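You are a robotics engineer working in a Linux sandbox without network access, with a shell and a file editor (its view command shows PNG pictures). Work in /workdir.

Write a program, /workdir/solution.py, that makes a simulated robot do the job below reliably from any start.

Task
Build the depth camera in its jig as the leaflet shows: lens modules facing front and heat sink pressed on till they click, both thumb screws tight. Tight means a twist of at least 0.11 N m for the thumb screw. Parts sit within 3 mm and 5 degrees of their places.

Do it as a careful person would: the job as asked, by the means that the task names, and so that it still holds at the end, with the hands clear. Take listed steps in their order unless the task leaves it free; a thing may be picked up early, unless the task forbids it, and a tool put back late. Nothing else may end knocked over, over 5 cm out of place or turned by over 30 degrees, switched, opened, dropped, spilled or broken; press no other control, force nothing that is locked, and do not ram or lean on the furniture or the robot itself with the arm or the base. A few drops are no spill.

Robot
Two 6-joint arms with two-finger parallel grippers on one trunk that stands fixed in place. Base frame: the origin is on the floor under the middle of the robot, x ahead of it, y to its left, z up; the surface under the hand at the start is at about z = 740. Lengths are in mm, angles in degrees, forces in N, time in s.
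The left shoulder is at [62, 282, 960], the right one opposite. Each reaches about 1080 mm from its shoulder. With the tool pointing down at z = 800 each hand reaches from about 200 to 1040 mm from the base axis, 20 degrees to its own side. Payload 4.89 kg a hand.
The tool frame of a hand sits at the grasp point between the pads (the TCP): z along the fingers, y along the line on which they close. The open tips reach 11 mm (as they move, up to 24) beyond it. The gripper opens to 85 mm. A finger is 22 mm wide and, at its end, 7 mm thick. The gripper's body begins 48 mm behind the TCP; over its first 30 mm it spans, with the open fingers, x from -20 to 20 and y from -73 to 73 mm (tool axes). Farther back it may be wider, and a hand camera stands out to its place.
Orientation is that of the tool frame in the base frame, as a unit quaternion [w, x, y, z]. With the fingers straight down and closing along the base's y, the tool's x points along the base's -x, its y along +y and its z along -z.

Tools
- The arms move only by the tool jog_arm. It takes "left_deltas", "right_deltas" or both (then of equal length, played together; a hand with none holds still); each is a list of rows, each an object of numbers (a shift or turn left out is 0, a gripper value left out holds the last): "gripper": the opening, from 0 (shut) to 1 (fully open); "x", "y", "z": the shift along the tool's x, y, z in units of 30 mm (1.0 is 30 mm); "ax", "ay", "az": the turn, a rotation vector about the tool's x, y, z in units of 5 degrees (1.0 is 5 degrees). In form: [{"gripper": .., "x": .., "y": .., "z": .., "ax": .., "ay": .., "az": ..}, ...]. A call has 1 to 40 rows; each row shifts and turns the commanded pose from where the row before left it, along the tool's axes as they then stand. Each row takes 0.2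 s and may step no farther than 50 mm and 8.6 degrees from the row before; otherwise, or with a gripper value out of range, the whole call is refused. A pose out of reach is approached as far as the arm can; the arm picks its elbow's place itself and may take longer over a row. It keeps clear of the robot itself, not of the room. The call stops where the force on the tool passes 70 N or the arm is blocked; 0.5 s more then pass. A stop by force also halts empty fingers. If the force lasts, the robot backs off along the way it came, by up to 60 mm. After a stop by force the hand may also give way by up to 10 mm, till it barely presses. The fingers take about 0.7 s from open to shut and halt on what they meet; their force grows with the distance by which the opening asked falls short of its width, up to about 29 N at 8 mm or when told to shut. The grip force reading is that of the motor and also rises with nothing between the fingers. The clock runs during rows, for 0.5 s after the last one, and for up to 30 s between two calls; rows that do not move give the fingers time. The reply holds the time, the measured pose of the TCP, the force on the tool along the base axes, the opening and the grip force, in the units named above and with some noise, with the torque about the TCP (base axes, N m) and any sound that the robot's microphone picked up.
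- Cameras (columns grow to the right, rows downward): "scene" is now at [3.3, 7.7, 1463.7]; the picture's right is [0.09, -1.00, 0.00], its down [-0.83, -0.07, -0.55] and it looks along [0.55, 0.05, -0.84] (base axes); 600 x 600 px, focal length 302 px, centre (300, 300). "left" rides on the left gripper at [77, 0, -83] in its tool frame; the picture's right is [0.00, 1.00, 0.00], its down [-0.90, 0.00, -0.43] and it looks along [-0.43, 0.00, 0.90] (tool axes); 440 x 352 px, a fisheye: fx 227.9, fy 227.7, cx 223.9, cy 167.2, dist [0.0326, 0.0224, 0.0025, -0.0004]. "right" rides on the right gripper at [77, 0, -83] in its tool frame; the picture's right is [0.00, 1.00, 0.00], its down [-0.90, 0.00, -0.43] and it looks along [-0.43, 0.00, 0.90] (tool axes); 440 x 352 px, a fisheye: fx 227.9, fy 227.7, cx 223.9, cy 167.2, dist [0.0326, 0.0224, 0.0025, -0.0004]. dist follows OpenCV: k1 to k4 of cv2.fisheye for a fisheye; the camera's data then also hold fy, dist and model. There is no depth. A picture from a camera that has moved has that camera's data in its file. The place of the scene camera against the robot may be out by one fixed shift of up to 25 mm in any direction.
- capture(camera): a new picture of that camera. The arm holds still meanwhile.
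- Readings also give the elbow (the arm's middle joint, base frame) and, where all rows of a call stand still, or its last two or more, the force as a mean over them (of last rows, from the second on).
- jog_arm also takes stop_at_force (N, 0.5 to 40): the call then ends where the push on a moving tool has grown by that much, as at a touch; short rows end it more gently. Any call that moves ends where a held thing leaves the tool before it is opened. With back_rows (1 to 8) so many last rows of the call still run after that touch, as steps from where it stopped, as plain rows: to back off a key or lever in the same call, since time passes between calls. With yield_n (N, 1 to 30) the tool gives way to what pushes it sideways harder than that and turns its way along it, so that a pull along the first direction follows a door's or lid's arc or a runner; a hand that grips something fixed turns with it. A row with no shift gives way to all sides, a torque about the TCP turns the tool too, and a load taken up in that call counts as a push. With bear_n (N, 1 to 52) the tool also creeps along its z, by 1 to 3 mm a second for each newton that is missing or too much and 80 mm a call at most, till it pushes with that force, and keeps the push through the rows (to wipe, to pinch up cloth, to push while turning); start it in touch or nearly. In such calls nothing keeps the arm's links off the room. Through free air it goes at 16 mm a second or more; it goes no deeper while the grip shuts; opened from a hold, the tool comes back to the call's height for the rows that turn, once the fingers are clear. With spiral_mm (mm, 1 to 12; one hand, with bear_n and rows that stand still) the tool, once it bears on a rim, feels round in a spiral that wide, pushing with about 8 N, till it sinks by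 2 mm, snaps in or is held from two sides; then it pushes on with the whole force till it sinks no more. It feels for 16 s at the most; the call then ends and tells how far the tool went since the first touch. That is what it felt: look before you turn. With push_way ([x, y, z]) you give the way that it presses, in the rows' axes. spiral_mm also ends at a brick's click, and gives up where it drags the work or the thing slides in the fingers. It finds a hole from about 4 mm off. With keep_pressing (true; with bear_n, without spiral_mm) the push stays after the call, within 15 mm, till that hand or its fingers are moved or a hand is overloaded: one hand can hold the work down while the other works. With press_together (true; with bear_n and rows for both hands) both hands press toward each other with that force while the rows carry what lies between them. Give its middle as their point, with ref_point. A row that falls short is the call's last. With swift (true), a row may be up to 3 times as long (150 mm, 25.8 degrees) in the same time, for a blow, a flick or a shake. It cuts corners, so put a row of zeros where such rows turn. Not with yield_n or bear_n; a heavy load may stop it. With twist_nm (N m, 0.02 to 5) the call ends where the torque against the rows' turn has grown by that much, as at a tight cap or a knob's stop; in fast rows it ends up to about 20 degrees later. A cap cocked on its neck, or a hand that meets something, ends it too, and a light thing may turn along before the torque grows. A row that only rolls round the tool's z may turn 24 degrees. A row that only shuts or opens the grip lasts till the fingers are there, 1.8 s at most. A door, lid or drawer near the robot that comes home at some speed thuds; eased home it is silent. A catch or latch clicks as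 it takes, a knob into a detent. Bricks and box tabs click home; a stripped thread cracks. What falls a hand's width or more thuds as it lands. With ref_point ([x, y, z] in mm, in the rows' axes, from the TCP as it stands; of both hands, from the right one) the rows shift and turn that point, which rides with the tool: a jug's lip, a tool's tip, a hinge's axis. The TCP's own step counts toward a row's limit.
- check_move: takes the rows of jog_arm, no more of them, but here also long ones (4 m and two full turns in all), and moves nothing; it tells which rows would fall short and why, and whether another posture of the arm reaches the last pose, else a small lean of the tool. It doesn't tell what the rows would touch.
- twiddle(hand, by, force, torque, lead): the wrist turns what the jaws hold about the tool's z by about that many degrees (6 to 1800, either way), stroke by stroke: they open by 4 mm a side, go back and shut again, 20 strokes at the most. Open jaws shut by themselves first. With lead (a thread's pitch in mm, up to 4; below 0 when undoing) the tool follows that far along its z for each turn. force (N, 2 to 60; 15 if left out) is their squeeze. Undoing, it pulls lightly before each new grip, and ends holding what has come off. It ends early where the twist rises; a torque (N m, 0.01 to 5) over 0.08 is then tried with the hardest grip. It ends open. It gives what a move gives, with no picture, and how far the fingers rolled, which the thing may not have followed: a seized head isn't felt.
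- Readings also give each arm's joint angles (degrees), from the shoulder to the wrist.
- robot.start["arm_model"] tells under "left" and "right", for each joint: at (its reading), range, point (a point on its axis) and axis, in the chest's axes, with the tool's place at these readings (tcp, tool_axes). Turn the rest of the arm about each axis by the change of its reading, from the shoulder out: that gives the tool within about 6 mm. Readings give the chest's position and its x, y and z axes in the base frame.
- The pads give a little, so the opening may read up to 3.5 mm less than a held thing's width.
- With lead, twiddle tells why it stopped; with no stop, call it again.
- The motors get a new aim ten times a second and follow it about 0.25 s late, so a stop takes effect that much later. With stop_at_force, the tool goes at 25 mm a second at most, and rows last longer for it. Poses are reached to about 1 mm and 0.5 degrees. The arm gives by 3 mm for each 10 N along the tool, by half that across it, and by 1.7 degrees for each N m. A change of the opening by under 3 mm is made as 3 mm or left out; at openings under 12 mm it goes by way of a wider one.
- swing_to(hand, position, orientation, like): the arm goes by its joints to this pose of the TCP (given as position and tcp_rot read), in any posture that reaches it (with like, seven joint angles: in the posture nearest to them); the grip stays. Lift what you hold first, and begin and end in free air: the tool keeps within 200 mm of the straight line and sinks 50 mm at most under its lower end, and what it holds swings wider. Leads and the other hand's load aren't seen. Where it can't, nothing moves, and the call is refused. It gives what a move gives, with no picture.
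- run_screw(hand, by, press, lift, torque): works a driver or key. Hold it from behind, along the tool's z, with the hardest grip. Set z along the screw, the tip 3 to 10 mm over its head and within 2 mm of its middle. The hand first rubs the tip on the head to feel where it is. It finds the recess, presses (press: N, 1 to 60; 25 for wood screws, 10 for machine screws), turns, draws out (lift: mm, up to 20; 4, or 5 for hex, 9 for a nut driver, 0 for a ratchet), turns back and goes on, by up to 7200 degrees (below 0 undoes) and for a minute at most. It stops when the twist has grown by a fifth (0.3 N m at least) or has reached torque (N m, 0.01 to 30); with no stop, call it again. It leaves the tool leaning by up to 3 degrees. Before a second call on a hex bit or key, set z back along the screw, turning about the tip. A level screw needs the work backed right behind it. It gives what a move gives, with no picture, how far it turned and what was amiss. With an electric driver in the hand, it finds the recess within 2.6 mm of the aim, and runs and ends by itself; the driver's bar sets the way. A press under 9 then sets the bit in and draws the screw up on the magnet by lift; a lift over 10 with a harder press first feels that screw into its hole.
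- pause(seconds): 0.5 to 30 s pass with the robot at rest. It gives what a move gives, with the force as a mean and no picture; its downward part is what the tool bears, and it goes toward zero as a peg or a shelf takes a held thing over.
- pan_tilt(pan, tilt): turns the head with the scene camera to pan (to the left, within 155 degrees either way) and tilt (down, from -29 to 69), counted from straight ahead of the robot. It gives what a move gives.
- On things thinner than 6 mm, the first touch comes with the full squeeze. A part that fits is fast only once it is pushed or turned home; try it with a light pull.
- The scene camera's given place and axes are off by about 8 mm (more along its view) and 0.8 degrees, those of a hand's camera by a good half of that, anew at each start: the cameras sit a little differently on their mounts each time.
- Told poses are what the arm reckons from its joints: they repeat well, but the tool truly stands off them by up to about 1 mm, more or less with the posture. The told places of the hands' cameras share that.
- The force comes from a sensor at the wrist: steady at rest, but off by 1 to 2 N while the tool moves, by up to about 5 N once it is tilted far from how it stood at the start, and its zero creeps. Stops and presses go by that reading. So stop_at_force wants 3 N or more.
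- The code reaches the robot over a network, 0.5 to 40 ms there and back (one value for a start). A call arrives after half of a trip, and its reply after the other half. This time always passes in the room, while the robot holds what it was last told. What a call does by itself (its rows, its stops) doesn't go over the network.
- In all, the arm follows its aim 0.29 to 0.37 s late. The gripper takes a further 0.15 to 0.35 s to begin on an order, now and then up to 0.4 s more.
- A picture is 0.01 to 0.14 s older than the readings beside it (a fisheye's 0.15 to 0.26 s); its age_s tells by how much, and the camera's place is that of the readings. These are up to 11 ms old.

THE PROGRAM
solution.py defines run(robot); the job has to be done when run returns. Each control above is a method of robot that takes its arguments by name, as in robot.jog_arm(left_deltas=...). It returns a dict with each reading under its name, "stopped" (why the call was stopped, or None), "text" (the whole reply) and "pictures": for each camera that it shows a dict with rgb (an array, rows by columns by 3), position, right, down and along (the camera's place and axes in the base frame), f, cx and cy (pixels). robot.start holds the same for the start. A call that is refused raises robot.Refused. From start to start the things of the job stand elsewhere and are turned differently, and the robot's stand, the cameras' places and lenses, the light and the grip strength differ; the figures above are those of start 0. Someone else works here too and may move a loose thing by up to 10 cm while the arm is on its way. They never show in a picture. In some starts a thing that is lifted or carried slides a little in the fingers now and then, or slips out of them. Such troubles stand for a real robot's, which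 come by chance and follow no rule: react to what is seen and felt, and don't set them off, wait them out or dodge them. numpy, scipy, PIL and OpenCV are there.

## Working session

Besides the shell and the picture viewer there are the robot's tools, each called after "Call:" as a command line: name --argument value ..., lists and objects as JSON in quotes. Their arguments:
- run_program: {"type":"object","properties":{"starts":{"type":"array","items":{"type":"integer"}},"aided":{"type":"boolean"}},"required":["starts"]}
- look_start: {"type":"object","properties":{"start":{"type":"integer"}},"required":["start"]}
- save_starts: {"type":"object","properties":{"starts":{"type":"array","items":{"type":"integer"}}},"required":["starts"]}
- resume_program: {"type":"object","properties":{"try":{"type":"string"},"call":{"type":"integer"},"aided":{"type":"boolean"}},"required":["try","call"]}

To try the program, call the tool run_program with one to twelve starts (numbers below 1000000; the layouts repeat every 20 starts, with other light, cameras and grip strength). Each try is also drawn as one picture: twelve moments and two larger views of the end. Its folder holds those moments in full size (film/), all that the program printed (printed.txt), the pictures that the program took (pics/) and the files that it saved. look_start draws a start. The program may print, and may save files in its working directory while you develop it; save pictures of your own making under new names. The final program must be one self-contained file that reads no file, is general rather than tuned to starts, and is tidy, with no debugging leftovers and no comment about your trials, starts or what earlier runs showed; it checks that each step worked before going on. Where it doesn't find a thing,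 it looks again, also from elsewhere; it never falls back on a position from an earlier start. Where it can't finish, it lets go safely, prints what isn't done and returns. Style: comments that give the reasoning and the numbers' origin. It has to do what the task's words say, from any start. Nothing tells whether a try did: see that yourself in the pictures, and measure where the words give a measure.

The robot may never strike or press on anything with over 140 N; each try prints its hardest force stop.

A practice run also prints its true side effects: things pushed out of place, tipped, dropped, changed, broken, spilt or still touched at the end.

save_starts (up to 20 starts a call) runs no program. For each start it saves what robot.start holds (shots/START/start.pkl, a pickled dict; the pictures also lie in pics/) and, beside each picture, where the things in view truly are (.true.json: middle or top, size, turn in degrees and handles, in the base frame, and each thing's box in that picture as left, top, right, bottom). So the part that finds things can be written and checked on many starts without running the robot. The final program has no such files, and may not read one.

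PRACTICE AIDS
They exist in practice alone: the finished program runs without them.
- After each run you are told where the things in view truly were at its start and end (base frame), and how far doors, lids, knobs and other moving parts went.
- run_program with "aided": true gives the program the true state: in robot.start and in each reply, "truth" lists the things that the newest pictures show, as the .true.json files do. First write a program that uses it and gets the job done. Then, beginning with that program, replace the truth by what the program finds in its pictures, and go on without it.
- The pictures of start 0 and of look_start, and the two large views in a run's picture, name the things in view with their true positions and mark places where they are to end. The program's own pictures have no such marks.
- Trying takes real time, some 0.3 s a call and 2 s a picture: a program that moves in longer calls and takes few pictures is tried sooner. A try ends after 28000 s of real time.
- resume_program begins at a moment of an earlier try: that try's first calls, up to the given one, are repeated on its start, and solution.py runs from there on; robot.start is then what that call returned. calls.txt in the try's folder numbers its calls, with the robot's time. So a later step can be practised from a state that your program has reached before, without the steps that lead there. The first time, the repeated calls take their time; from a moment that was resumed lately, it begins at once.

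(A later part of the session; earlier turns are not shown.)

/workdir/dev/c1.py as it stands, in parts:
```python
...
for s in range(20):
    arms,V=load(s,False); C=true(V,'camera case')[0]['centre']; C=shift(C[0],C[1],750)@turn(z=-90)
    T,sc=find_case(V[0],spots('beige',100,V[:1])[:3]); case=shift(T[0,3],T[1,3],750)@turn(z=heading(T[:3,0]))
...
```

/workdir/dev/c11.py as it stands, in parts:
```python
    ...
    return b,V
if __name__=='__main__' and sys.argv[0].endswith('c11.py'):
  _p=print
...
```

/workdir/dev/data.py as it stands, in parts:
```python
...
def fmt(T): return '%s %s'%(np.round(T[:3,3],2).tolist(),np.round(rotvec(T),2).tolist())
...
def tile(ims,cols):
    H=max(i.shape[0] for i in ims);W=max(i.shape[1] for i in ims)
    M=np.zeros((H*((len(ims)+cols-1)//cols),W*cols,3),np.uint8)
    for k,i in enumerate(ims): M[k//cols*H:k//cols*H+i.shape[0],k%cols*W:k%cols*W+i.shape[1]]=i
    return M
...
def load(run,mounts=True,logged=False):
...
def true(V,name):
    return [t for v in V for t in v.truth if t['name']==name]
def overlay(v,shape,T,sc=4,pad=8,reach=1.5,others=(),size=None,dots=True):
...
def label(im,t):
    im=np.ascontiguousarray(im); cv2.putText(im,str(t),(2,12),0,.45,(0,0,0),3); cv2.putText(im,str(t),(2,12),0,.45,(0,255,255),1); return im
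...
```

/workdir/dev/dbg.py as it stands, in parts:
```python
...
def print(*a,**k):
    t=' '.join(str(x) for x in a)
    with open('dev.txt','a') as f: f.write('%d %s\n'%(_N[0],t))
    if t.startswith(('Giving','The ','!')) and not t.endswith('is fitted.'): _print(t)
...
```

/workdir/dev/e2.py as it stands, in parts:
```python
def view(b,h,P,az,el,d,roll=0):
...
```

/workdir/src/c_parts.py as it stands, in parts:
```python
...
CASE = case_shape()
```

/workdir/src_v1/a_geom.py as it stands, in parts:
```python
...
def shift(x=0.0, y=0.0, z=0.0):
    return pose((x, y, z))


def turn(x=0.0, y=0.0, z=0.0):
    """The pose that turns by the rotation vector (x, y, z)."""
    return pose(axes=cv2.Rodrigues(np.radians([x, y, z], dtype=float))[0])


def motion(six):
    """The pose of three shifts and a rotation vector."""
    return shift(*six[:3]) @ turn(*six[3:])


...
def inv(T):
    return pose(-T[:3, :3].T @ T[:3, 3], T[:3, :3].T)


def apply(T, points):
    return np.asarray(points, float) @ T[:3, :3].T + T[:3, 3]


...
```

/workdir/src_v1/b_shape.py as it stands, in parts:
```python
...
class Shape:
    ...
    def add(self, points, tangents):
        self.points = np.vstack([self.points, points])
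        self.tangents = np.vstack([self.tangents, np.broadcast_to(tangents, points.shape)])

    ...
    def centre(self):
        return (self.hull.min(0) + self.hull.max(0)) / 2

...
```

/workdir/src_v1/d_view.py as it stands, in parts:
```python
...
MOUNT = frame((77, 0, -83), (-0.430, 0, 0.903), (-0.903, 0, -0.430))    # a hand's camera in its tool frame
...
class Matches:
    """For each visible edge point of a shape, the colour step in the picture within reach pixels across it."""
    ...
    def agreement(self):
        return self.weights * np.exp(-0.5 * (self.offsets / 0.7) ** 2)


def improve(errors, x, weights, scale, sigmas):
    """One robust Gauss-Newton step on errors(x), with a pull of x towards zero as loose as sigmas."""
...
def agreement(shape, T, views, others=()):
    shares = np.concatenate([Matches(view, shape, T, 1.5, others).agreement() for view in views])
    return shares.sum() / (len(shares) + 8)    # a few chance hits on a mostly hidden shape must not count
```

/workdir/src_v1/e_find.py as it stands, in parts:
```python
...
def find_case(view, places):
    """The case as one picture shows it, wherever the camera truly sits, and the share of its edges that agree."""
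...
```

```bash
cd /workdir && for s in 40 41 42 43 44 45 46 47 48 49 50 51; do echo "== $s"; grep -h "calib" runs/016_start$s/dev.txt | cut -c1-200; grep -h "make_out face" runs/016_start$s/dev.txt | head -2| cut -c1-200;  done
```

```text
== 40
11 right calib [695.03, 30.61, 749.96] [0.09, -0.05, -89.94] 0.7572106108516875 [2.59, -0.13, 6.79] [0.35, 0.48, 0.19]
24 left calib [694.98, 29.79, 749.93] [0.05, -0.02, -90.18] 0.5450653445887943 [0.88, 0.54, -3.67] [0.21, 0.69, -0.05]
205 make_out face plate [ 551. -164.  760.] -> [554.51, -164.6, 745.0] [-0.0, -0.0, -93.22] tilt 0 sure 0.71
227 make_out face plate [ 538. -164.  749.] -> [523.47, -162.44, 746.93] [-54.17, 57.26, -80.29] tilt 71 sure 0.72
== 41
11 right calib [645.87, 30.46, 750.31] [0.21, 0.01, -90.0] 0.7200659457650346 [0.79, -0.06, 4.47] [0.56, 0.07, 0.04]
24 left calib [644.73, 30.4, 750.82] [0.09, 0.05, -90.05] 0.7697728895693938 [-0.87, 6.24, 6.96] [0.08, 0.21, -0.58]
218 make_out face plate [ 521. -206.  758.] -> [524.3, -205.59, 745.0] [-0.0, 0.0, -89.27] tilt 0 sure 0.73
== 42
11 right calib [695.11, -19.68, 745.01] [0.03, 0.03, -90.07] 0.42568562422316636 [1.31, 1.24, -11.65] [0.08, 0.38, -0.27]
21 right calib [695.21, -20.14, 745.14] [0.25, 0.26, -90.02] 0.47380248452376106 [1.52, 1.32, -11.67] [0.09, 0.29, -0.24]
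34 left calib [694.57, -19.8, 750.68] [0.03, -0.11, -90.15] 0.7031107940301833 [2.24, 1.65, 0.93] [0.35, 0.49, 0.55]
215 make_out face plate [ 584. -233.  760.] -> [586.64, -234.25, 748.32] [-0.0, -0.01, -96.1] tilt 0 sure 0.67
296 make_out face plate [ 588. -234.  763.] -> [586.52, -234.22, 748.29] [0.0, 0.0, -95.73] tilt 0 sure 0.71
== 43
11 right calib [545.61, -20.29, 749.07] [0.21, -0.18, -89.95] 0.688897364728173 [-4.15, 5.61, 0.14] [-0.38, -0.27, -0.26]
24 left calib [544.18, -20.08, 747.15] [0.01, 0.17, -90.05] 0.4915695334493916 [-2.26, 4.52, -11.27] [0.65, 0.23, -0.26]
== 44
11 right calib [695.07, 29.77, 749.72] [0.05, 0.02, -89.86] 0.7540292510165479 [5.03, 4.21, 6.8] [0.37, -0.27, -0.63]
24 left calib [696.05, 29.82, 751.17] [0.12, -0.03, -89.86] 0.7422234928952111 [2.16, 3.53, -2.58] [-0.1, 0.42, 0.39]
234 make_out face plate [ 603. -177.  764.] -> [604.09, -177.08, 745.01] [-0.01, -0.01, -95.97] tilt 0 sure 0.70
== 45
11 right calib [544.99, 79.81, 749.58] [0.01, -0.01, -89.93] 0.6770531054266242 [-2.41, -0.21, 3.61] [0.43, -0.33, -0.27]
24 left calib [544.88, 79.22, 750.06] [-0.08, 0.03, -90.11] 0.7543430271131423 [-0.35, 1.92, 0.51] [0.18, 0.28, 0.11]
247 make_out face plate [ 391. -146.  763.] -> [395.31, -147.69, 745.0] [-0.0, 0.0, -88.74] tilt 0 sure 0.60
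== 46
11 right calib [594.64, 129.87, 749.35] [-0.12, 0.2, -89.82] 0.6768010862580667 [6.17, -0.47, 8.11] [-0.86, -0.16, -0.19]
24 left calib [594.56, 129.23, 750.8] [-0.09, 0.04, -90.1] 0.7374957404882315 [-2.93, -5.81, 6.67] [-0.23, 0.4, -0.13]
204 make_out face plate [449. -81. 764.] -> [450.81, -81.51, 745.0] [-0.0, -0.0, -94.64] tilt 0 sure 0.69
285 make_out face plate [451. -82. 769.] -> [451.24, -82.01, 745.01] [-0.01, -0.01, -94.51] tilt 0 sure 0.72
== 47
11 right calib [695.1, 79.96, 749.83] [0.0, 0.1, -89.94] 0.7886877575376862 [0.03, -6.78, 5.01] [-0.12, 0.1, -0.38]
24 left calib [695.27, 80.24, 750.54] [0.12, 0.07, -90.19] 0.7688418051983568 [0.42, -1.95, -3.39] [-0.36, -0.04, -0.26]
226 make_out face plate [ 621. -153.  766.] -> [621.53, -153.45, 745.0] [-0.0, 0.0, -93.14] tilt 0 sure 0.73
== 48
11 right calib [644.55, 130.4, 749.49] [-0.0, 0.12, -89.99] 0.7830976345526169 [1.42, -1.42, 1.34] [0.27, 0.68, 0.34]
24 left calib [645.14, 129.94, 750.27] [-0.03, 0.01, -89.9] 0.7366311376724678 [-3.58, 0.88, -1.59] [0.4, 0.14, 0.21]
204 make_out face plate [ 485. -110.  760.] -> [489.31, -107.4, 745.0] [-0.0, 0.0, -78.46] tilt 0 sure 0.69
== 49
11 right calib [745.43, 29.92, 749.9] [0.18, 0.04, -89.91] 0.7398015770677255 [-1.21, 1.09, -4.5] [-0.05, -0.14, 0.37]
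24 left calib [744.6, 30.81, 750.5] [0.04, 0.14, -89.9] 0.7098743545970979 [3.6, 2.61, -4.31] [0.21, 0.16, 0.39]
401 make_out face plate [ 552. -186.  763.] -> [555.59, -185.91, 745.0] [0.0, 0.0, -93.47] tilt 0 sure 0.68
== 50
11 right calib [744.33, -19.32, 749.3] [-0.0, 0.15, -89.92] 0.7830437069374665 [0.87, 0.91, 4.38] [0.7, -0.13, 0.1]
24 left calib [745.73, -20.43, 750.05] [-0.03, 0.07, -90.11] 0.7664351387175713 [2.42, 2.27, -0.06] [0.23, 0.03, -0.08]
207 make_out face plate [ 597. -257.  762.] -> [600.98, -258.41, 745.0] [-0.0, 0.0, -88.7] tilt 0 sure 0.76
== 51
11 right calib [645.03, 29.84, 749.75] [0.11, 0.01, -90.0] 0.7155008729678786 [-0.39, 3.02, -9.82] [0.19, 0.15, 0.53]
24 left calib [644.19, 28.9, 750.14] [0.07, 0.07, -90.19] 0.7512553929903324 [2.8, 0.33, 8.09] [0.17, 0.03, 0.04]
304 make_out face plate [ 527. -173.  759.] -> [529.65, -173.34, 745.0] [-0.0, 0.0, -98.54] tilt 0 sure 0.59
```

```bash
cd /workdir && python3 dev/s2.py 016 2>&1 | awk '$1>=43' | cut -c1-170 | head -60; cat dev/logs.py
```

```text
43 45 circuit boar true d(tool) [-0.5  0.   1.1] tilt 1 exp 0 | loose x -1.5 swivel 0.3
43 50 circuit boar true d(tool) [-0.5  1.1  0. ] tilt 1 exp 0 | loose x -1.6 swivel 0.4
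43 55 circuit boar true d(tool) [-0.   0.8  0.2] tilt 1 exp 0 | loose x -1.6 swivel 0.4
43 60 circuit boar true d(tool) [-0.4  0.8  0.7] tilt 1 exp 0 | loose x -1.6 swivel 0.4
43 90 red lens mod true d(tool) [-0.6  1.3  1.9] tilt 1 exp 0 | loose x -0.1 swivel 1.6
43 95 red lens mod true d(tool) [0.2 1.3 2.5] tilt 1 exp 0 | loose x -0.1 swivel 1.4
43 100 red lens mod true d(tool) [0.3 0.9 1.7] tilt 1 exp 0 | loose x -0.1 swivel 1.5
43 110 red lens mod true d(tool) [-0.6  1.6  2.6] tilt 1 exp 0 | loose x -0.1 swivel 1.4
43 115 red lens mod true d(tool) [-0.8  1.5  2.5] tilt 1 exp 0 | loose x -0.1 swivel 1.4
43 125 red lens mod true d(tool) [-0.7  1.6  2.5] tilt 1 exp 0 | loose x -0.1 swivel 1.3
43 182 red lens mod true d(tool) [ 2.  -1.3  4.5] tilt 27 exp 0 | loose x 2.9 swivel -1.9
43 186 red lens mod true d(tool) [ 0.2 -1.1  3.9] tilt 8 exp 0 | loose x 2.3 swivel 3.7
43 207 red lens mod true d(tool) [ 0.8 -1.3  2.3] tilt 87 exp 0 | loose x 0.9 swivel 2.0
44 302 left thumb s true d(tool) [-0.3  0.7  0.1] tilt 0 exp 0 | loose x -0.7 swivel -3.7
44 334 right thumb  true d(tool) [ 1.   0.  -1.3] tilt 91 exp 90 | loose x 0.4 swivel -7.3
44 355 right thumb  true d(tool) [ 0.8 -0.1  0.2] tilt 1 exp 0 | loose x 0.8 swivel 6.3
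44 360 right thumb  true d(tool) [ 1.1 -0.6  0.8] tilt 1 exp 0 | loose x 0.8 swivel 6.2
44 365 right thumb  true d(tool) [ 0.8 -0.2  0.7] tilt 1 exp 0 | loose x 0.9 swivel 6.5
45 260 face plate true d(tool) [0.1 0.2 0.1] tilt 1 exp 0 | loose x 5.0 swivel -2.6
45 290 cover true d(tool) [ 0.  -0.4  7.8] tilt 1 exp 0 | loose x 1.2 swivel 1.6
45 295 cover true d(tool) [ 0.5 -0.2  7.4] tilt 1 exp 0 | loose x 1.1 swivel 2.1
45 300 cover true d(tool) [-0.   0.1  8. ] tilt 1 exp 0 | loose x 1.2 swivel 2.2
45 305 cover true d(tool) [0.  0.5 7.4] tilt 1 exp 1 | loose x 1.2 swivel -5.9
45 310 cover true d(tool) [-0.5  0.8  7. ] tilt 1 exp 0 | loose x 1.1 swivel -6.0
45 315 cover true d(tool) [-0.5 -0.3  7.2] tilt 1 exp 0 | loose x 1.1 swivel 1.6
45 320 cover true d(tool) [-0.1  0.8  7.7] tilt 1 exp 0 | loose x 1.2 swivel 2.4
45 325 cover true d(tool) [-0.1  0.   7.1] tilt 1 exp 0 | loose x 1.2 swivel 2.1
45 330 cover true d(tool) [0.4 0.1 7.2] tilt 1 exp 0 | loose x 1.2 swivel 2.1
45 335 cover true d(tool) [-0.2 -0.2  7.5] tilt 1 exp 0 | loose x 1.2 swivel -6.0
45 340 cover true d(tool) [0.  0.2 7.9] tilt 1 exp 1 | loose x 1.0 swivel 0.9
45 345 cover true d(tool) [-0.7 -0.3  7.4] tilt 1 exp 0 | loose x 1.1 swivel 2.2
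45 350 cover true d(tool) [-0.5  0.7  7. ] tilt 1 exp 0 | loose x 1.1 swivel 1.6
45 355 cover true d(tool) [-0.3 -0.1  8. ] tilt 4 exp 2 | loose x 1.0 swivel -5.7
45 406 left thumb s true d(tool) [-0.9  0.4  0.2] tilt 0 exp 0 | loose x -0.9 swivel -5.4
45 473 right thumb  true d(tool) [ 0.  -0.2  0.9] tilt 90 exp 90 | loose x 0.5 swivel -3.5
45 518 right thumb  true d(tool) [-2.  -0.3  2.7] tilt 5 exp 0 | loose x -1.2 swivel 6.3
45 523 right thumb  true d(tool) [-1.9 -0.1  3.2] tilt 1 exp 0 | loose x 0.6 swivel -10.7
46 143 blue lens mo true d(tool) [1.2 0.1 0.7] tilt 1 exp 0 | loose x 1.1 swivel 2.4
46 212 face plate true d(tool) [ 0.3 -0.2 -0.4] tilt 0 exp 0 | loose x 2.2 swivel 9.1
46 217 face plate true d(tool) [-0.  -0.3 -0.4] tilt 0 exp 0 | loose x 0.1 swivel 3.8
46 222 face plate true d(tool) [-0.1  0.1 -0.5] tilt 0 exp 0 | loose x 2.5 swivel 5.9
46 227 face plate true d(tool) [-0.   0.1 -0. ] tilt 0 exp 0 | loose x 4.1 swivel -3.1
46 237 face plate true d(tool) [-0.3 -0.5  0.2] tilt 0 exp 0 | loose x 5.1 swivel 2.5
46 242 face plate true d(tool) [-0.2 -0.5 -0.1] tilt 0 exp 0 | loose x 5.1 swivel 1.9
46 247 face plate true d(tool) [ 0.5 -0.5 -0.5] tilt 0 exp 0 | loose x 7.1 swivel -4.6
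46 252 face plate true d(tool) [ 0.2 -0.2 -0. ] tilt 0 exp 0 | loose x 4.7 swivel -2.7
46 257 face plate true d(tool) [ 0.  -0.8  0. ] tilt 0 exp 0 | loose x 4.2 swivel -3.3
46 262 face plate true d(tool) [-0.   0.  -0.7] tilt 0 exp 0 | loose x 7.4 swivel -2.5
46 267 face plate true d(tool) [-0.2 -0.3 -0.5] tilt 0 exp 0 | loose x 1.6 swivel 6.8
46 272 face plate true d(tool) [ 0.6 -0.  -0.1] tilt 0 exp 0 | loose x -0.6 swivel 2.3
46 293 face plate true d(tool) [ 1.1 -0.3  0. ] tilt 1 exp 0 | loose x 6.1 swivel 3.2
46 298 face plate true d(tool) [ 0.8 -0.1 -0.2] tilt 1 exp 0 | loose x 1.6 swivel 6.6
46 358 left thumb s true d(tool) [-0.2  0.  -1. ] tilt 1 exp 0 | loose x -1.2 swivel -2.1
48 75 red lens mod true d(tool) [ 0.6 -0.1 -1.4] tilt 4 exp 0 | loose x -1.1 swivel 0.5
48 143 blue lens mo true d(tool) [ 0.4 -0.3 -0.3] tilt 0 exp 0 | loose x 1.2 swivel 5.1
48 212 face plate true d(tool) [ 1.4 -0.3  0.2] tilt 2 exp 0 | loose x -2.3 swivel 1.8
49 45 circuit boar true d(tool) [ 0.4 -1.1  6.8] tilt 0 exp 0 | loose x 1.1 swivel -9.3
49 50 circuit boar true d(tool) [-0.2 -0.8  6. ] tilt 0 exp 0 | loose x 1.2 swivel -8.9
49 55 circuit boar true d(tool) [ 0.1 -0.7  6.4] tilt 0 exp 0 | loose x 1.0 swivel -8.8
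49 65 circuit boar true d(tool) [ 0.3 -0.2  6.1] tilt 0 exp 0 | loose x 1.1 swivel -8.9
import json,glob,sys,numpy as np,cv2
def calls(run): return [json.loads(l) for l in open(run+'/calls.jsonl')]
def caps(run):
    C=[c for c in calls(run) if c['control']=='capture']
    F=[f for f in sorted(glob.glob(run+'/pics/*.png'),key=lambda f:int(f.split('/')[-1].split('_')[0])) if not f.split('/')[-1].startswith('000_')]
    return list(zip(C,F[len(F)-len(C):]))
```

```bash
cd /workdir && cat dev/s1.py; python3 dev/s1.py 016 2>&1 | cut -c1-200 | head -40; python3 dev/s2.py 016 2>&1 | awk '$1>=49' | cut -c1-170 | head -40
```

```text
exec(open('/workdir/dev/data.py').read())
NAME={'circuit':'circuit board','lens':'lens module','sink':'heat sink','plate':'face plate','cover':'camera cover','screw':'thumb screw'}
for run in sorted(glob.glob('runs/%s_*'%sys.argv[1])):
    C=calls(run); t0=None
    for k,c in enumerate(C):
        s=c['side']
        if c['stack'][1:3]==['grip','take_hold']: t0=c['clock']; p0=np.array(c[s+'_position']); gap=c[s+'_finger_gap']; ff=c[s+'_finger_force']
        if c.get('stopped') and 'left the tool' in c['stopped']:
            p=np.array(c[s+'_position'])
            print(run[-2:],k+1,'gap',gap,'F',ff,'dt %.1f'%(c['clock']-t0),'d',(p-p0).round(),'z',p[2],c['stack'][2:4],c['args'],c['stopped'][11:17],'now',c[s+'_finger_gap'],c.get('heard'))
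40 212 gap 4.0 F 37.8 dt 3.2 d [20. 50. 52.] z 845.4 ['travel', 'carry'] {'right_deltas': 11} row 4  now 0.0 None
42 444 gap 4.0 F 33.4 dt 82.0 d [ 0. -1. 43.] z 840.1 ['travel', 'carry'] {'right_deltas': 10} row 9  now 0.0 None
42 504 gap 4.0 F 34.4 dt 41.8 d [ 40. 158.  29.] z 826.5 ['insert', 'attempt'] {'right_deltas': 29, 'stop_at_force': 3.5} row 13 now 0.0 None
42 635 gap 0.0 F 27.4 dt 0.0 d [0. 0. 0.] z 836.1 ['take_hold', 'attempt'] {'right_deltas': 1} row 1  now 0.0 None
42 651 gap 0.0 F 30.4 dt 0.0 d [0. 0. 0.] z 808.8 ['take_hold', 'attempt'] {'right_deltas': 1} row 1  now 0.0 None
45 44 gap 12.1 F 34.8 dt 3.2 d [40. -7. 55.] z 830.9 ['travel', 'carry'] {'left_deltas': 13} row 5  now 0.0 None
45 493 gap 17.7 F 34.5 dt 4.2 d [17. 87. 75.] z 850.0 ['travel', 'carry'] {'right_deltas': 27} row 11 now 0.0 None
45 527 gap 17.7 F 34.9 dt 20.9 d [-10. 141.  67.] z 838.3 ['travel', 'carry'] {'right_deltas': 5} row 4  now 0.0 None
47 142 gap 21.5 F 30.7 dt 3.8 d [  54. -162.   51.] z 825.9 ['travel', 'carry'] {'left_deltas': 13} row 8  now 0.0 None
47 293 gap 18.0 F 31.2 dt 3.0 d [ 3. 36. 66.] z 847.6 ['travel', 'carry'] {'right_deltas': 15} row 4  now 0.0 None
47 315 gap 18.0 F 30.8 dt 5.6 d [ 12. 248.  80.] z 855.9 ['travel', 'carry'] {'right_deltas': 25} row 17 now 0.0 None
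49 160 gap 21.6 F 28.5 dt 3.8 d [ 58. -14.  56.] z 826.1 ['travel', 'carry'] {'left_deltas': 17} row 7  now 0.0 None
51 142 gap 21.5 F 42.1 dt 5.1 d [  43. -318.   44.] z 818.7 ['travel', 'carry'] {'left_deltas': 15} row 15 now 0.0 None
51 177 gap 21.5 F 42.2 dt 6.5 d [-55. 357.  36.] z 823.5 ['travel', 'carry'] {'left_deltas': 26} row 21 now 0.0 None
51 220 gap 21.5 F 41.5 dt 3.2 d [   9. -116.   51.] z 825.5 ['travel', 'carry'] {'left_deltas': 17} row 6  now 0.0 None
49 45 circuit boar true d(tool) [ 0.4 -1.1  6.8] tilt 0 exp 0 | loose x 1.1 swivel -9.3
49 50 circuit boar true d(tool) [-0.2 -0.8  6. ] tilt 0 exp 0 | loose x 1.2 swivel -8.9
49 55 circuit boar true d(tool) [ 0.1 -0.7  6.4] tilt 0 exp 0 | loose x 1.0 swivel -8.8
49 65 circuit boar true d(tool) [ 0.3 -0.2  6.1] tilt 0 exp 0 | loose x 1.1 swivel -8.9
49 70 circuit boar true d(tool) [ 0.5 -0.6  6.1] tilt 0 exp 0 | loose x 1.2 swivel -9.3
49 75 circuit boar true d(tool) [ 0.2 -0.6  5.9] tilt 0 exp 0 | loose x 1.1 swivel -9.0
49 80 circuit boar true d(tool) [-0.6 -0.6  6. ] tilt 0 exp 0 | loose x 1.1 swivel -9.4
49 84 circuit boar true d(tool) [-0.4  1.1  5.9] tilt 5 exp 4 | loose x 1.7 swivel 0.7
49 217 yellow lens  true d(tool) [ 1.  -1.2  2.9] tilt 1 exp 0 | loose x 1.4 swivel -1.4
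49 222 yellow lens  true d(tool) [ 0.2 -1.2  2.8] tilt 1 exp 0 | loose x 1.5 swivel -1.5
49 227 yellow lens  true d(tool) [-0.2 -0.4  2.9] tilt 1 exp 0 | loose x 1.5 swivel -1.4
49 232 yellow lens  true d(tool) [-0.1 -1.1  2.6] tilt 1 exp 0 | loose x 1.5 swivel -1.7
49 237 yellow lens  true d(tool) [ 0.9 -0.6  2.9] tilt 1 exp 0 | loose x 1.5 swivel -1.3
49 242 yellow lens  true d(tool) [ 0.6 -1.3  2.3] tilt 1 exp 0 | loose x 1.5 swivel -0.8
49 247 yellow lens  true d(tool) [ 0.2 -0.6  2.6] tilt 1 exp 0 | loose x 1.4 swivel -1.3
49 252 yellow lens  true d(tool) [ 0.6 -0.6  2.7] tilt 1 exp 0 | loose x 1.5 swivel -1.2
49 262 yellow lens  true d(tool) [ 0.7 -0.4  2.6] tilt 1 exp 0 | loose x 1.5 swivel -1.3
49 267 yellow lens  true d(tool) [ 0.9 -0.7  2.9] tilt 1 exp 0 | loose x 1.5 swivel -0.9
49 277 yellow lens  true d(tool) [ 0.4 -0.7  2.7] tilt 1 exp 0 | loose x 1.5 swivel -1.5
49 282 yellow lens  true d(tool) [ 0.8 -1.2  2.4] tilt 1 exp 0 | loose x 1.4 swivel -0.8
49 469 left thumb s true d(tool) [ 0.5 -0.2 -0.2] tilt 0 exp 0 | loose x -0.7 swivel -2.8
49 503 right thumb  true d(tool) [1.9 0.3 2.9] tilt 2 exp 0 | loose x 2.6 swivel 5.0
49 508 right thumb  true d(tool) [1.9 0.5 2. ] tilt 2 exp 0 | loose x 3.8 swivel -0.7
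49 513 right thumb  true d(tool) [1.9 0.2 2.5] tilt 2 exp 0 | loose x 2.8 swivel 4.5
49 518 right thumb  true d(tool) [ 1.9 -0.2  2.7] tilt 2 exp 0 | loose x 2.8 swivel 4.9
49 528 right thumb  true d(tool) [1.7 0.3 2.7] tilt 2 exp 0 | loose x 2.6 swivel 4.9
49 533 right thumb  true d(tool) [2.  0.5 2.6] tilt 2 exp 0 | loose x 2.6 swivel 4.9
49 538 right thumb  true d(tool) [1.8 0.4 2.1] tilt 2 exp 0 | loose x 2.6 swivel 4.8
49 543 right thumb  true d(tool) [ 2.2 -0.2  2. ] tilt 2 exp 0 | loose x 3.8 swivel -0.7
49 548 right thumb  true d(tool) [1.7 0.4 2.8] tilt 2 exp 0 | loose x 2.6 swivel 4.9
49 558 right thumb  true d(tool) [ 1.8 -0.4  2.9] tilt 2 exp 0 | loose x 3.8 swivel -0.7
49 563 right thumb  true d(tool) [2.1 0.4 2.3] tilt 2 exp 0 | loose x 2.6 swivel 4.9
49 568 right thumb  true d(tool) [1.5 0.6 2.6] tilt 88 exp 90 | loose x 3.8 swivel -0.7
49 589 right thumb  true d(tool) [ 0.5 -0.1  2.2] tilt 4 exp 0 | loose x 2.6 swivel -1.2
49 594 right thumb  true d(tool) [ 0.5 -0.1  1.4] tilt 4 exp 0 | loose x 2.6 swivel -1.3
49 599 right thumb  true d(tool) [ 0.5 -0.2  1.8] tilt 4 exp 0 | loose x 2.6 swivel -1.4
49 604 right thumb  true d(tool) [1.1 0.4 2. ] tilt 4 exp 0 | loose x 2.6 swivel -1.2
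49 609 right thumb  true d(tool) [0.1 0.2 2.3] tilt 4 exp 0 | loose x 2.6 swivel -1.3
49 614 right thumb  true d(tool) [0.9 0.1 2.4] tilt 4 exp 0 | loose x 2.6 swivel -1.2
49 619 right thumb  true d(tool) [ 0.5 -0.1  1.8] tilt 4 exp 0 | loose x 2.6 swivel -1.3
```

```bash
cd /workdir && cat > dev/k1.py <<'EOF'
exec(open('/workdir/dev/data.py').read())
ims=[]
for run,side in (('runs/016_start42','right'),('runs/016_start43','left'),('runs/016_start41','right')):
    arms,V=load(run,logged=True)
    W=[v for v in V if v.arm.side==side and 'calibrate' in v.stack and v.gap<30][:1]
    for v in W:
        ims.append(label(overlay(v,v.hand,v.tool,size=400,pad=25),run[-2:]+side))
cv2.imwrite('v/a.png',tile(ims,3))
EOF
python3 dev/k1.py
```

```text
(no output)
```

View /workdir/v/a.png

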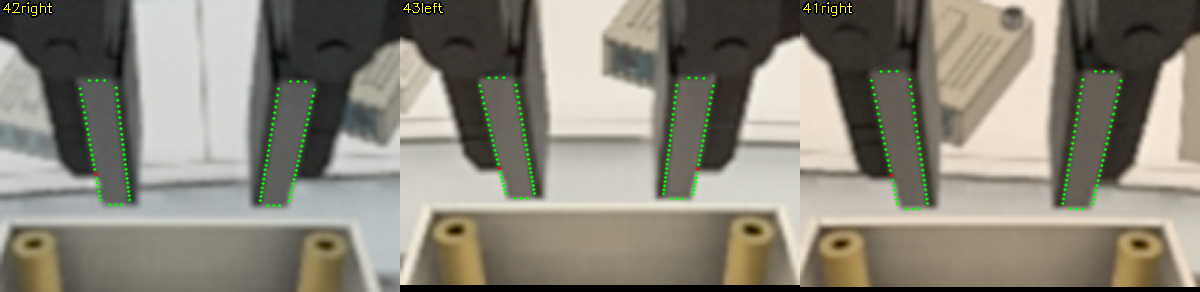

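```bash
cd /workdir && cat > dev/k2.py <<'EOF'
exec(open('/workdir/dev/data.py').read())
ims=[]
for run,side,c in (('runs/016_start42','right',(695.2,-20.1,745.1)),('runs/016_start43','left',(544.2,-20.1,747.15)),('runs/016_start40','left',(695,29.8,750))):
    arms,V=load(run,logged=True)
    a=arms[side]; a.offset=np.zeros(3)
    W=[v for v in V if v.arm.side==side and 'calibrate' in v.stack][-4:]
    for v in W:
        T,s=find_case(v,[np.array([c[0],c[1],765])])
        print(run[-2:],v.name,fmt(T),round(s,2))
    ims+=[label(overlay(v,CASE,shift(*c)@turn(z=-90),size=320,pad=5),run[-2:]+side) for v in W]
cv2.imwrite('v/a.png',tile(ims,4))
EOF
python3 dev/k2.py
```

```text
42 019_right [695.37, -19.46, 744.38] [-0.83, -0.41, -90.01] 0.84
42 022_right [695.43, -20.15, 744.41] [-0.4, 0.5, -89.99] 0.75
42 024_right [697.28, -20.2, 745.97] [-0.6, 0.4, -90.11] 0.77
42 027_right [695.23, -20.13, 744.87] [0.54, 0.82, -90.12] 0.79
43 023_left [544.17, -20.19, 746.9] [0.37, 0.59, -90.1] 0.85
43 026_left [544.35, -20.12, 747.09] [-0.38, 0.32, -90.06] 0.77
43 028_left [546.09, -19.98, 748.09] [-0.24, 0.26, -90.13] 0.78
43 031_left [544.17, -19.88, 746.6] [-0.5, -0.39, -90.0] 0.86
40 022_left [695.03, 29.85, 749.76] [0.14, 0.09, -90.22] 0.85
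40 025_left [695.02, 29.72, 749.65] [-0.01, 0.09, -90.15] 0.8
40 027_left [695.52, 29.58, 750.77] [0.11, 0.05, -90.13] 0.79
40 030_left [694.91, 29.92, 749.29] [-0.19, 0.18, -90.13] 0.84
```

View /workdir/v/a.png

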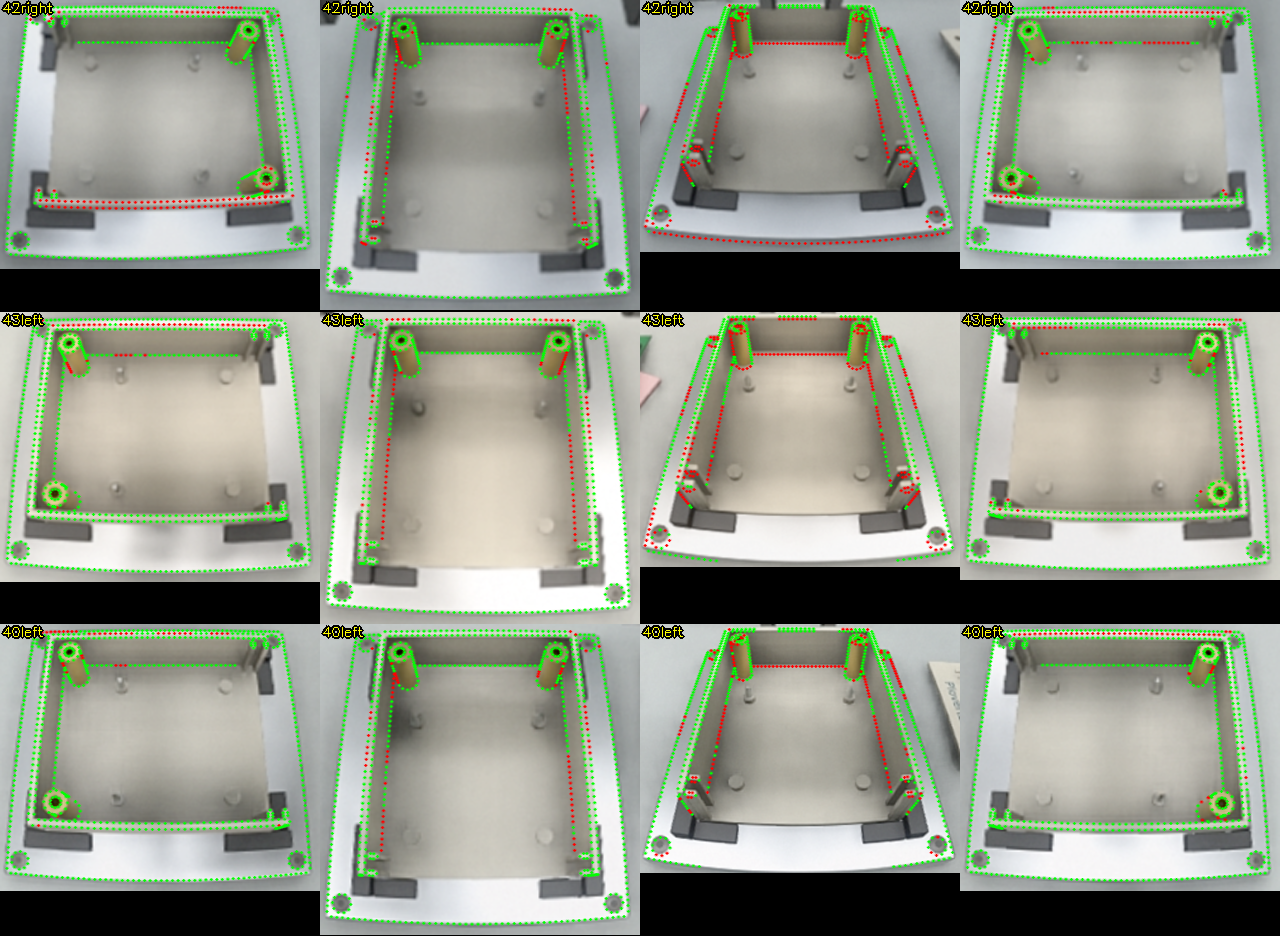

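```bash
cd /workdir && cat > dev/k3.py <<'EOF'
exec(open('/workdir/dev/data.py').read())
def cal(arm, views, case, usepads, zs=1, free_f=False):
    x=np.zeros(13); f0=[v.focal.copy() for v in views]
    def setf(x):
        for v,f in zip(views,f0): v.focal=f*(1+x[12]/100)
    def errors(x):
        mount,T=motion(x[:6]),case@motion(x[6:12]); setf(x)
        return np.concatenate([m.errors(inv(m.view.told@mount)@T) for m in sets]+[m.errors(inv(MOUNT@mount)) for m in pads])
    def step(scale):
        return improve(errors,x,np.concatenate([m.weights for m in sets]+[4*m.weights for m in pads]),scale,[4,4,6,.5,.5,.5,20,20,zs,.3,.3,10,3 if free_f else 1e-3])
    arm.mount_error=np.eye(4)
    sets=[Matches(v,CASE,find_case(v,[apply(case,(0,0,15))])[0],1.5) for v in views]; pads=[]
    for scale in (30,8,3,1): x=step(scale)
    print('   stage1',x.round(2))
    for reach in (6,4,3,2,1.5,1.2):
        arm.mount_error=motion(x[:6]); setf(x)
        sets=[Matches(v,CASE,case@motion(x[6:12]),min(reach,2)) for v in views]
        pads=[Matches(v,v.hand,v.tool,reach) for v in views] if usepads else []
        x=step(.5*reach)
    arm.mount_error=motion(x[:6]); setf(x)
    print('   ',usepads,zs,free_f,x.round(2),[round(agreement(CASE,case@motion(x[6:12]),[v]),2) for v in views],[round(agreement(v.hand,v.tool,[v]),2) for v in views])
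    setf(np.zeros(13))
np.set_printoptions(suppress=True,linewidth=200)
for run,side,c in (('runs/016_start42','right',(695,-20,750)),('runs/016_start43','left',(545,-20,750)),('runs/016_start40','left',(695,30,750))):
    arms,V=load(run,logged=True)
    a=arms[side]; a.offset=np.zeros(3)
    W=[v for v in V if v.arm.side==side and 'calibrate' in v.stack][-4:]
    print(run,W[0].focal,W[0].centre,W[0].dist,[v.gap for v in W])
    for args in ((True,1),(False,1),(True,.01),(True,1,True)): cal(a,W,shift(*c)@turn(z=-90),*args)
EOF
python3 dev/k3.py
```

```text
runs/016_start42 [227.9 227.7] [223.9 167.2] [ 0.0326  0.0224  0.0025 -0.0004] [84.8, 84.8, 20.4, 85.2]
   stage1 [  2.13  -0.77 -15.83  -0.77   0.13  -0.03  -0.     0.2   -1.25   0.04  -0.03  -0.32  -0.  ]
    True 1 False [  1.5    1.32 -11.66   0.09   0.3   -0.25   0.14   0.22  -4.89  -0.02   0.36  -0.    -0.  ] [np.float64(0.68), np.float64(0.71), np.float64(0.47), np.float64(0.75)] [np.float64(0.87), np.float64(0.88), np.float64(0.86), np.float64(0.87)]
   stage1 [  2.13  -0.77 -15.83  -0.77   0.13  -0.03  -0.01   0.2   -1.25   0.04  -0.03  -0.32  -0.  ]
    False 1 False [  2.19  -0.76 -15.69  -0.75   0.12  -0.07  -0.04   0.21  -1.42   0.04  -0.01  -0.28  -0.  ] [np.float64(0.83), np.float64(0.74), np.float64(0.76), np.float64(0.78)] [np.float64(0.16), np.float64(0.27), np.float64(0.38), np.float64(0.06)]
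   stage1 [  2.12   0.15 -16.9   -0.69   0.13   0.01   0.01   0.15  -0.     0.02  -0.01  -0.35  -0.  ]
    True 0.01 False [  1.67   3.67 -16.31   0.15   0.24  -0.18   0.13   0.25   0.    -0.25   0.22  -0.06  -0.  ] [np.float64(0.69), np.float64(0.73), np.float64(0.7), np.float64(0.73)] [np.float64(0.72), np.float64(0.73), np.float64(0.67), np.float64(0.73)]
   stage1 [  1.59   0.41 -14.4   -0.6    0.23   0.13   0.11   0.24  -0.45  -0.02   0.22  -0.38  -0.92]
    True 1 True [ 1.43  0.48 -7.75 -0.4   0.33 -0.28  0.07  0.21 -2.13  0.11  0.32  0.09 -3.08] [np.float64(0.73), np.float64(0.73), np.float64(0.62), np.float64(0.77)] [np.float64(0.89), np.float64(0.89), np.float64(0.86), np.float64(0.89)]
runs/016_start43 [227.9 227.7] [223.9 167.2] [ 0.0326  0.0224  0.0025 -0.0004] [85.1, 85.1, 20.0, 84.7]
   stage1 [ -2.64   3.43 -15.23   0.     0.33  -0.32   0.08  -0.84   0.85   0.09   0.01   0.02  -0.  ]
    True 1 False [ -2.26   4.52 -11.27   0.65   0.23  -0.26   0.08  -0.82  -2.85  -0.1    0.11  -0.05  -0.  ] [np.float64(0.79), np.float64(0.76), np.float64(0.49), np.float64(0.76)] [np.float64(0.89), np.float64(0.9), np.float64(0.86), np.float64(0.88)]
   stage1 [ -2.64   3.42 -15.23   0.     0.33  -0.32   0.08  -0.84   0.85   0.09   0.01   0.02  -0.  ]
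    False 1 False [ -2.64   3.31 -15.14  -0.01   0.33  -0.32   0.09  -0.84   0.71   0.08  -0.     0.01  -0.  ] [np.float64(0.84), np.float64(0.77), np.float64(0.77), np.float64(0.85)] [np.float64(0.11), np.float64(0.18), np.float64(0.5), np.float64(0.07)]
   stage1 [ -2.65   2.72 -14.58  -0.08   0.33  -0.34   0.09  -0.79   0.     0.1    0.     0.04  -0.  ]
    True 0.01 False [ -2.22   5.88 -13.93   0.71   0.21  -0.25   0.09  -0.8    0.    -0.     0.06  -0.04  -0.  ] [np.float64(0.79), np.float64(0.76), np.float64(0.6), np.float64(0.78)] [np.float64(0.78), np.float64(0.78), np.float64(0.79), np.float64(0.77)]
   stage1 [ -2.62   3.57 -14.47   0.02   0.32  -0.32   0.09  -0.84   1.05   0.08   0.     0.02  -0.45]
    True 1 True [-2.29  3.9  -8.42  0.3   0.24 -0.27  0.06 -0.87 -0.7   0.06 -0.05 -0.08 -2.33] [np.float64(0.8), np.float64(0.76), np.float64(0.6), np.float64(0.83)] [np.float64(0.9), np.float64(0.9), np.float64(0.89), np.float64(0.89)]
runs/016_start40 [227.9 227.7] [223.9 167.2] [ 0.0326  0.0224  0.0025 -0.0004] [85.1, 85.1, 19.9, 85.1]
   stage1 [ 1.73  0.54 -5.56 -0.01  0.43  0.16  0.21 -0.09  1.98  0.15  0.01 -0.48 -0.  ]
    True 1 False [ 0.88  0.54 -3.67  0.21  0.69 -0.05  0.21 -0.02 -0.07  0.04  0.02 -0.18 -0.  ] [np.float64(0.84), np.float64(0.8), np.float64(0.54), np.float64(0.81)] [np.float64(0.89), np.float64(0.89), np.float64(0.87), np.float64(0.89)]
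   stage1 [ 1.73  0.54 -5.56 -0.01  0.43  0.16  0.21 -0.09  1.98  0.15  0.01 -0.48 -0.  ]
    False 1 False [ 1.71  0.57 -5.63 -0.01  0.44  0.16  0.2  -0.06  2.02  0.15  0.02 -0.47 -0.  ] [np.float64(0.84), np.float64(0.79), np.float64(0.74), np.float64(0.82)] [np.float64(0.54), np.float64(0.55), np.float64(0.63), np.float64(0.53)]
   stage1 [ 1.71 -0.92 -3.93 -0.17  0.44  0.13  0.21  0.    0.    0.14  0.01 -0.44 -0.  ]
    True 0.01 False [ 0.89  0.53 -3.69  0.2   0.69 -0.05  0.21 -0.03 -0.    0.02  0.02 -0.19 -0.  ] [np.float64(0.84), np.float64(0.79), np.float64(0.55), np.float64(0.81)] [np.float64(0.89), np.float64(0.89), np.float64(0.87), np.float64(0.89)]
   stage1 [ 1.73  0.89 -3.59  0.03  0.45  0.1   0.22 -0.09  2.43  0.09 -0.   -0.41 -1.18]
    True 1 True [ 1.05  0.15 -1.81 -0.02  0.64  0.01  0.28 -0.07  1.21  0.17  0.   -0.23 -1.53] [np.float64(0.83), np.float64(0.81), np.float64(0.7), np.float64(0.82)] [np.float64(0.89), np.float64(0.89), np.float64(0.87), np.float64(0.89)]
```

```bash
cd /workdir && python3 - <<'EOF'
import json,glob
S=set()
for f in glob.glob('runs/016_*/pics/000_*t.json'):
    p=json.load(open(f)); S.add((p['f'],p['fy'],p['cx'],p['cy'],tuple(p['dist'])))
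print(S)
EOF
cat > dev/k4.py <<'EOF'
exec(open('/workdir/dev/data.py').read())
np.set_printoptions(suppress=True,linewidth=200)
def cal(arm, views, case, sig):
    x=np.zeros(17); f0=views[0].focal.copy(); c0=views[0].centre.copy(); d0=views[0].dist.copy()
    def setf(x):
        for v in views:
            v.focal=f0*(1+x[12]/100+np.array([1,-1])*x[16]/200); v.centre=c0+x[13:15]; v.dist=d0+[x[15]/100,0,0,0]
    def errors(x):
        mount,T=motion(x[:6]),case@motion(x[6:12]); setf(x)
        return np.concatenate([m.errors(inv(m.view.told@mount)@T) for m in sets]+[m.errors(inv(MOUNT@mount)) for m in pads])
    def step(scale):
        return improve(errors,x,np.concatenate([m.weights for m in sets]+[4*m.weights for m in pads]),scale,[4,4,6,.5,.5,.5,20,20,1,.3,.3,10]+sig)
    arm.mount_error=np.eye(4)
    if not hasattr(views[0],'first'):
        for v in views: v.first=find_case(v,[apply(case,(0,0,15))])[0]
    sets=[Matches(v,CASE,v.first,1.5) for v in views]; pads=[]
    for scale in (30,8,3,1): x=step(scale)
    for reach in (6,4,3,2,1.5,1.2,1.2):
        arm.mount_error=motion(x[:6]); setf(x)
        sets=[Matches(v,CASE,case@motion(x[6:12]),min(reach,2)) for v in views]
        pads=[Matches(v,v.hand,v.tool,reach) for v in views]
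        x=step(.5*reach)
    arm.mount_error=motion(x[:6]); setf(x)
    r=x,[agreement(CASE,case@motion(x[6:12]),[v]) for v in views],np.mean([agreement(v.hand,v.tool,[v]) for v in views])
    setf(np.zeros(17)); return r
if __name__=='__main__':
  R={}
  e=1e-3
  for run in sorted(glob.glob('runs/016_*')):
    arms,V=load(run,logged=True)
    c=[t for t in true(V,'camera case')][:1]
    for side in arms:
        a=arms[side]; off=a.offset; a.offset=np.zeros(3)
        W=[v for v in V if v.arm.side==side and 'calibrate' in v.stack][-4:]
        line=[l for l in open(run+'/dev.txt') if 'right calib' in l][0]; p=json.loads(line[line.index('['):line.index(']')+1])
        case=shift(round((p[0]-45)/50)*50+45,round((p[1]-30)/50)*50+30,750)@turn(z=-90)
        for name,sig in (('none',[e]*5),('f',[3,e,e,e,e]),('f c',[3,3,3,e,e]),('f k',[3,e,e,2,e]),('all',[3,3,3,2,1])):
            R.setdefault(name,[]).append(cal(a,W,case,sig))
  for name,r in R.items():
    x=np.array([a[0] for a in r]); print(name,'agree',np.mean([a[1] for a in r],0).round(3),np.min([a[1] for a in r]).round(2),np.mean([a[2] for a in r]).round(3)); print('  mean',x.mean(0).round(2)); print('  sd  ',x.std(0).round(2))
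  pickle.dump(R,open('dev/K4.pkl','wb'))
EOF
time python3 dev/k4.py
```

```text
{(227.9, 227.7, 223.9, 167.2, (0.0326, 0.0224, 0.0025, -0.0004))}
none agree [0.823 0.775 0.719 0.824] 0.49 0.873
  mean [ 0.62  1.09  0.26  0.14  0.14 -0.    0.05 -0.01 -0.07 -0.01  0.06 -0.   -0.   -0.   -0.   -0.    0.  ]
  sd   [2.55 3.05 6.33 0.35 0.28 0.32 0.46 0.49 0.78 0.1  0.07 0.11 0.   0.   0.   0.   0.  ]
f agree [0.828 0.776 0.731 0.833] 0.6 0.882
  mean [ 0.62  0.82  1.3   0.03  0.14 -0.    0.05 -0.02  0.25  0.03  0.05 -0.   -0.7  -0.   -0.   -0.   -0.  ]
  sd   [2.55 2.99 5.32 0.34 0.28 0.32 0.46 0.5  0.85 0.1  0.08 0.11 0.7  0.   0.   0.   0.  ]
f c agree [0.829 0.776 0.733 0.833] 0.6 0.882
  mean [ 0.63  0.8   1.28  0.09 -0.05  0.01  0.04 -0.02  0.27  0.02  0.05 -0.03 -0.7  -0.75 -0.25 -0.   -0.  ]
  sd   [2.55 2.99 5.32 0.3  0.2  0.33 0.46 0.5  0.87 0.09 0.08 0.12 0.69 0.58 0.8  0.   0.  ]
f k agree [0.828 0.776 0.732 0.833] 0.61 0.883
  mean [ 0.62  0.82  1.33  0.03  0.14 -0.    0.05 -0.02  0.26  0.02  0.05 -0.   -0.7  -0.   -0.   -0.09 -0.  ]
  sd   [2.55 2.99 5.36 0.34 0.28 0.32 0.46 0.5  0.85 0.1  0.08 0.11 0.71 0.   0.   0.34 0.  ]
all agree [0.831 0.776 0.732 0.835] 0.61 0.883
  mean [ 0.64  0.83  1.39  0.06 -0.05  0.01  0.05 -0.02  0.3  -0.    0.05 -0.04 -0.74 -0.74 -0.09 -0.09 -0.06]
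  sd   [2.55 3.   5.38 0.3  0.19 0.33 0.46 0.5  0.86 0.09 0.08 0.12 0.69 0.59 0.75 0.37 0.09]
real	1m28.002s
user	1m26.874s
sys	0m0.712s
```

```bash
cd /workdir && python3 - <<'EOF'
import pickle,numpy as np
np.set_printoptions(suppress=True,linewidth=200)
R=pickle.load(open('dev/K4.pkl','rb'))
for i in np.argsort([r[0][2] for r in R['none']]):
    a,b=R['none'][i],R['f'][i]
    print(40+i//2,'LR'[i%2],'none mz %.1f cz %.2f ag %.2f pad %.2f'%(a[0][2],a[0][8],a[1][2],a[2]),'| f: mz %.1f cz %.2f f %.2f ag %.2f pad %.2f'%(b[0][2],b[0][8],b[0][12],b[1][2],b[2]), b[0][:2].round(1), b[0][3:6].round(2))
EOF
```

```text
42 R none mz -16.5 cz 0.19 ag 0.70 pad 0.71 | f: mz -7.8 cz -2.12 f -3.08 ag 0.62 pad 0.88 [1.4 0.5] [-0.4   0.33 -0.28]
43 L none mz -11.3 cz -2.86 ag 0.49 pad 0.88 | f: mz -8.5 cz -0.75 f -2.29 ag 0.60 pad 0.89 [-2.3  3.9] [ 0.3   0.24 -0.27]
51 R none mz -9.8 cz -0.25 ag 0.72 pad 0.88 | f: mz -9.0 cz 0.22 f -0.67 ag 0.72 pad 0.88 [-0.4  2.8] [0.09 0.15 0.53]
49 R none mz -4.5 cz -0.10 ag 0.74 pad 0.87 | f: mz -3.7 cz 0.33 f -0.65 ag 0.74 pad 0.87 [-1.2  0.9] [-0.15 -0.14  0.37]
49 L none mz -4.3 cz 0.50 ag 0.71 pad 0.88 | f: mz -3.5 cz 0.91 f -0.63 ag 0.72 pad 0.87 [3.6 2.4] [0.11 0.15 0.39]
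40 L none mz -3.7 cz -0.16 ag 0.53 pad 0.89 | f: mz -1.8 cz 1.21 f -1.52 ag 0.70 pad 0.88 [1.1 0.2] [-0.02  0.64  0.01]
47 L none mz -3.4 cz 0.54 ag 0.77 pad 0.89 | f: mz -2.3 cz 1.10 f -0.92 ag 0.77 pad 0.90 [ 0.4 -2.2] [-0.5  -0.03 -0.26]
44 L none mz -2.6 cz 1.17 ag 0.74 pad 0.88 | f: mz -1.8 cz 1.63 f -0.62 ag 0.75 pad 0.88 [2.2 3.4] [-0.2   0.42  0.38]
48 L none mz -1.6 cz 0.28 ag 0.74 pad 0.87 | f: mz -0.8 cz 0.79 f -0.68 ag 0.75 pad 0.87 [-3.6  0.7] [0.3  0.14 0.21]
50 L none mz -0.1 cz 0.05 ag 0.77 pad 0.89 | f: mz 0.3 cz 0.24 f -0.27 ag 0.77 pad 0.89 [2.4 2.2] [ 0.19  0.03 -0.08]
43 R none mz 0.1 cz -0.94 ag 0.69 pad 0.87 | f: mz -0.4 cz -1.30 f 0.44 ag 0.68 pad 0.87 [-4.1  5.7] [-0.31 -0.27 -0.26]
45 L none mz 0.5 cz 0.07 ag 0.78 pad 0.89 | f: mz 0.9 cz 0.26 f -0.30 ag 0.77 pad 0.89 [-0.3  1.9] [0.14 0.28 0.11]
42 L none mz 0.9 cz 0.67 ag 0.70 pad 0.89 | f: mz 1.6 cz 1.01 f -0.57 ag 0.72 pad 0.89 [2.2 1.5] [0.27 0.49 0.56]
48 R none mz 1.3 cz -0.51 ag 0.78 pad 0.89 | f: mz 1.8 cz -0.28 f -0.37 ag 0.78 pad 0.89 [ 1.4 -1.5] [0.21 0.68 0.33]
45 R none mz 3.6 cz -0.43 ag 0.68 pad 0.88 | f: mz 4.4 cz 0.01 f -0.68 ag 0.68 pad 0.88 [-2.4 -0.4] [ 0.33 -0.34 -0.27]
50 R none mz 4.4 cz -0.70 ag 0.78 pad 0.88 | f: mz 4.7 cz -0.52 f -0.27 ag 0.78 pad 0.88 [0.9 0.9] [ 0.66 -0.13  0.1 ]
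41 R none mz 4.5 cz 0.31 ag 0.72 pad 0.89 | f: mz 4.8 cz 0.48 f -0.27 ag 0.72 pad 0.89 [ 0.8 -0.1] [0.52 0.07 0.04]
47 R none mz 5.0 cz -0.17 ag 0.79 pad 0.89 | f: mz 5.5 cz 0.07 f -0.42 ag 0.79 pad 0.89 [ 0.  -6.9] [-0.17  0.09 -0.38]
46 L none mz 6.7 cz 0.80 ag 0.74 pad 0.88 | f: mz 7.3 cz 1.14 f -0.57 ag 0.74 pad 0.88 [-2.9 -5.9] [-0.3   0.4  -0.13]
40 R none mz 6.8 cz -0.04 ag 0.76 pad 0.90 | f: mz 7.7 cz 0.47 f -0.78 ag 0.77 pad 0.90 [ 2.6 -0.3] [0.23 0.48 0.18]
44 R none mz 6.8 cz -0.28 ag 0.75 pad 0.88 | f: mz 7.5 cz 0.13 f -0.63 ag 0.76 pad 0.88 [5.  4.1] [ 0.27 -0.28 -0.62]
41 L none mz 7.0 cz 0.82 ag 0.77 pad 0.86 | f: mz 7.5 cz 1.16 f -0.49 ag 0.78 pad 0.86 [-0.8  6.1] [-0.    0.19 -0.56]
51 L none mz 8.1 cz 0.14 ag 0.75 pad 0.89 | f: mz 8.7 cz 0.49 f -0.53 ag 0.76 pad 0.89 [2.8 0.2] [0.09 0.02 0.04]
46 R none mz 8.1 cz -0.65 ag 0.68 pad 0.85 | f: mz 8.2 cz -0.60 f -0.07 ag 0.68 pad 0.85 [ 6.2 -0.5] [-0.87 -0.16 -0.19]
```

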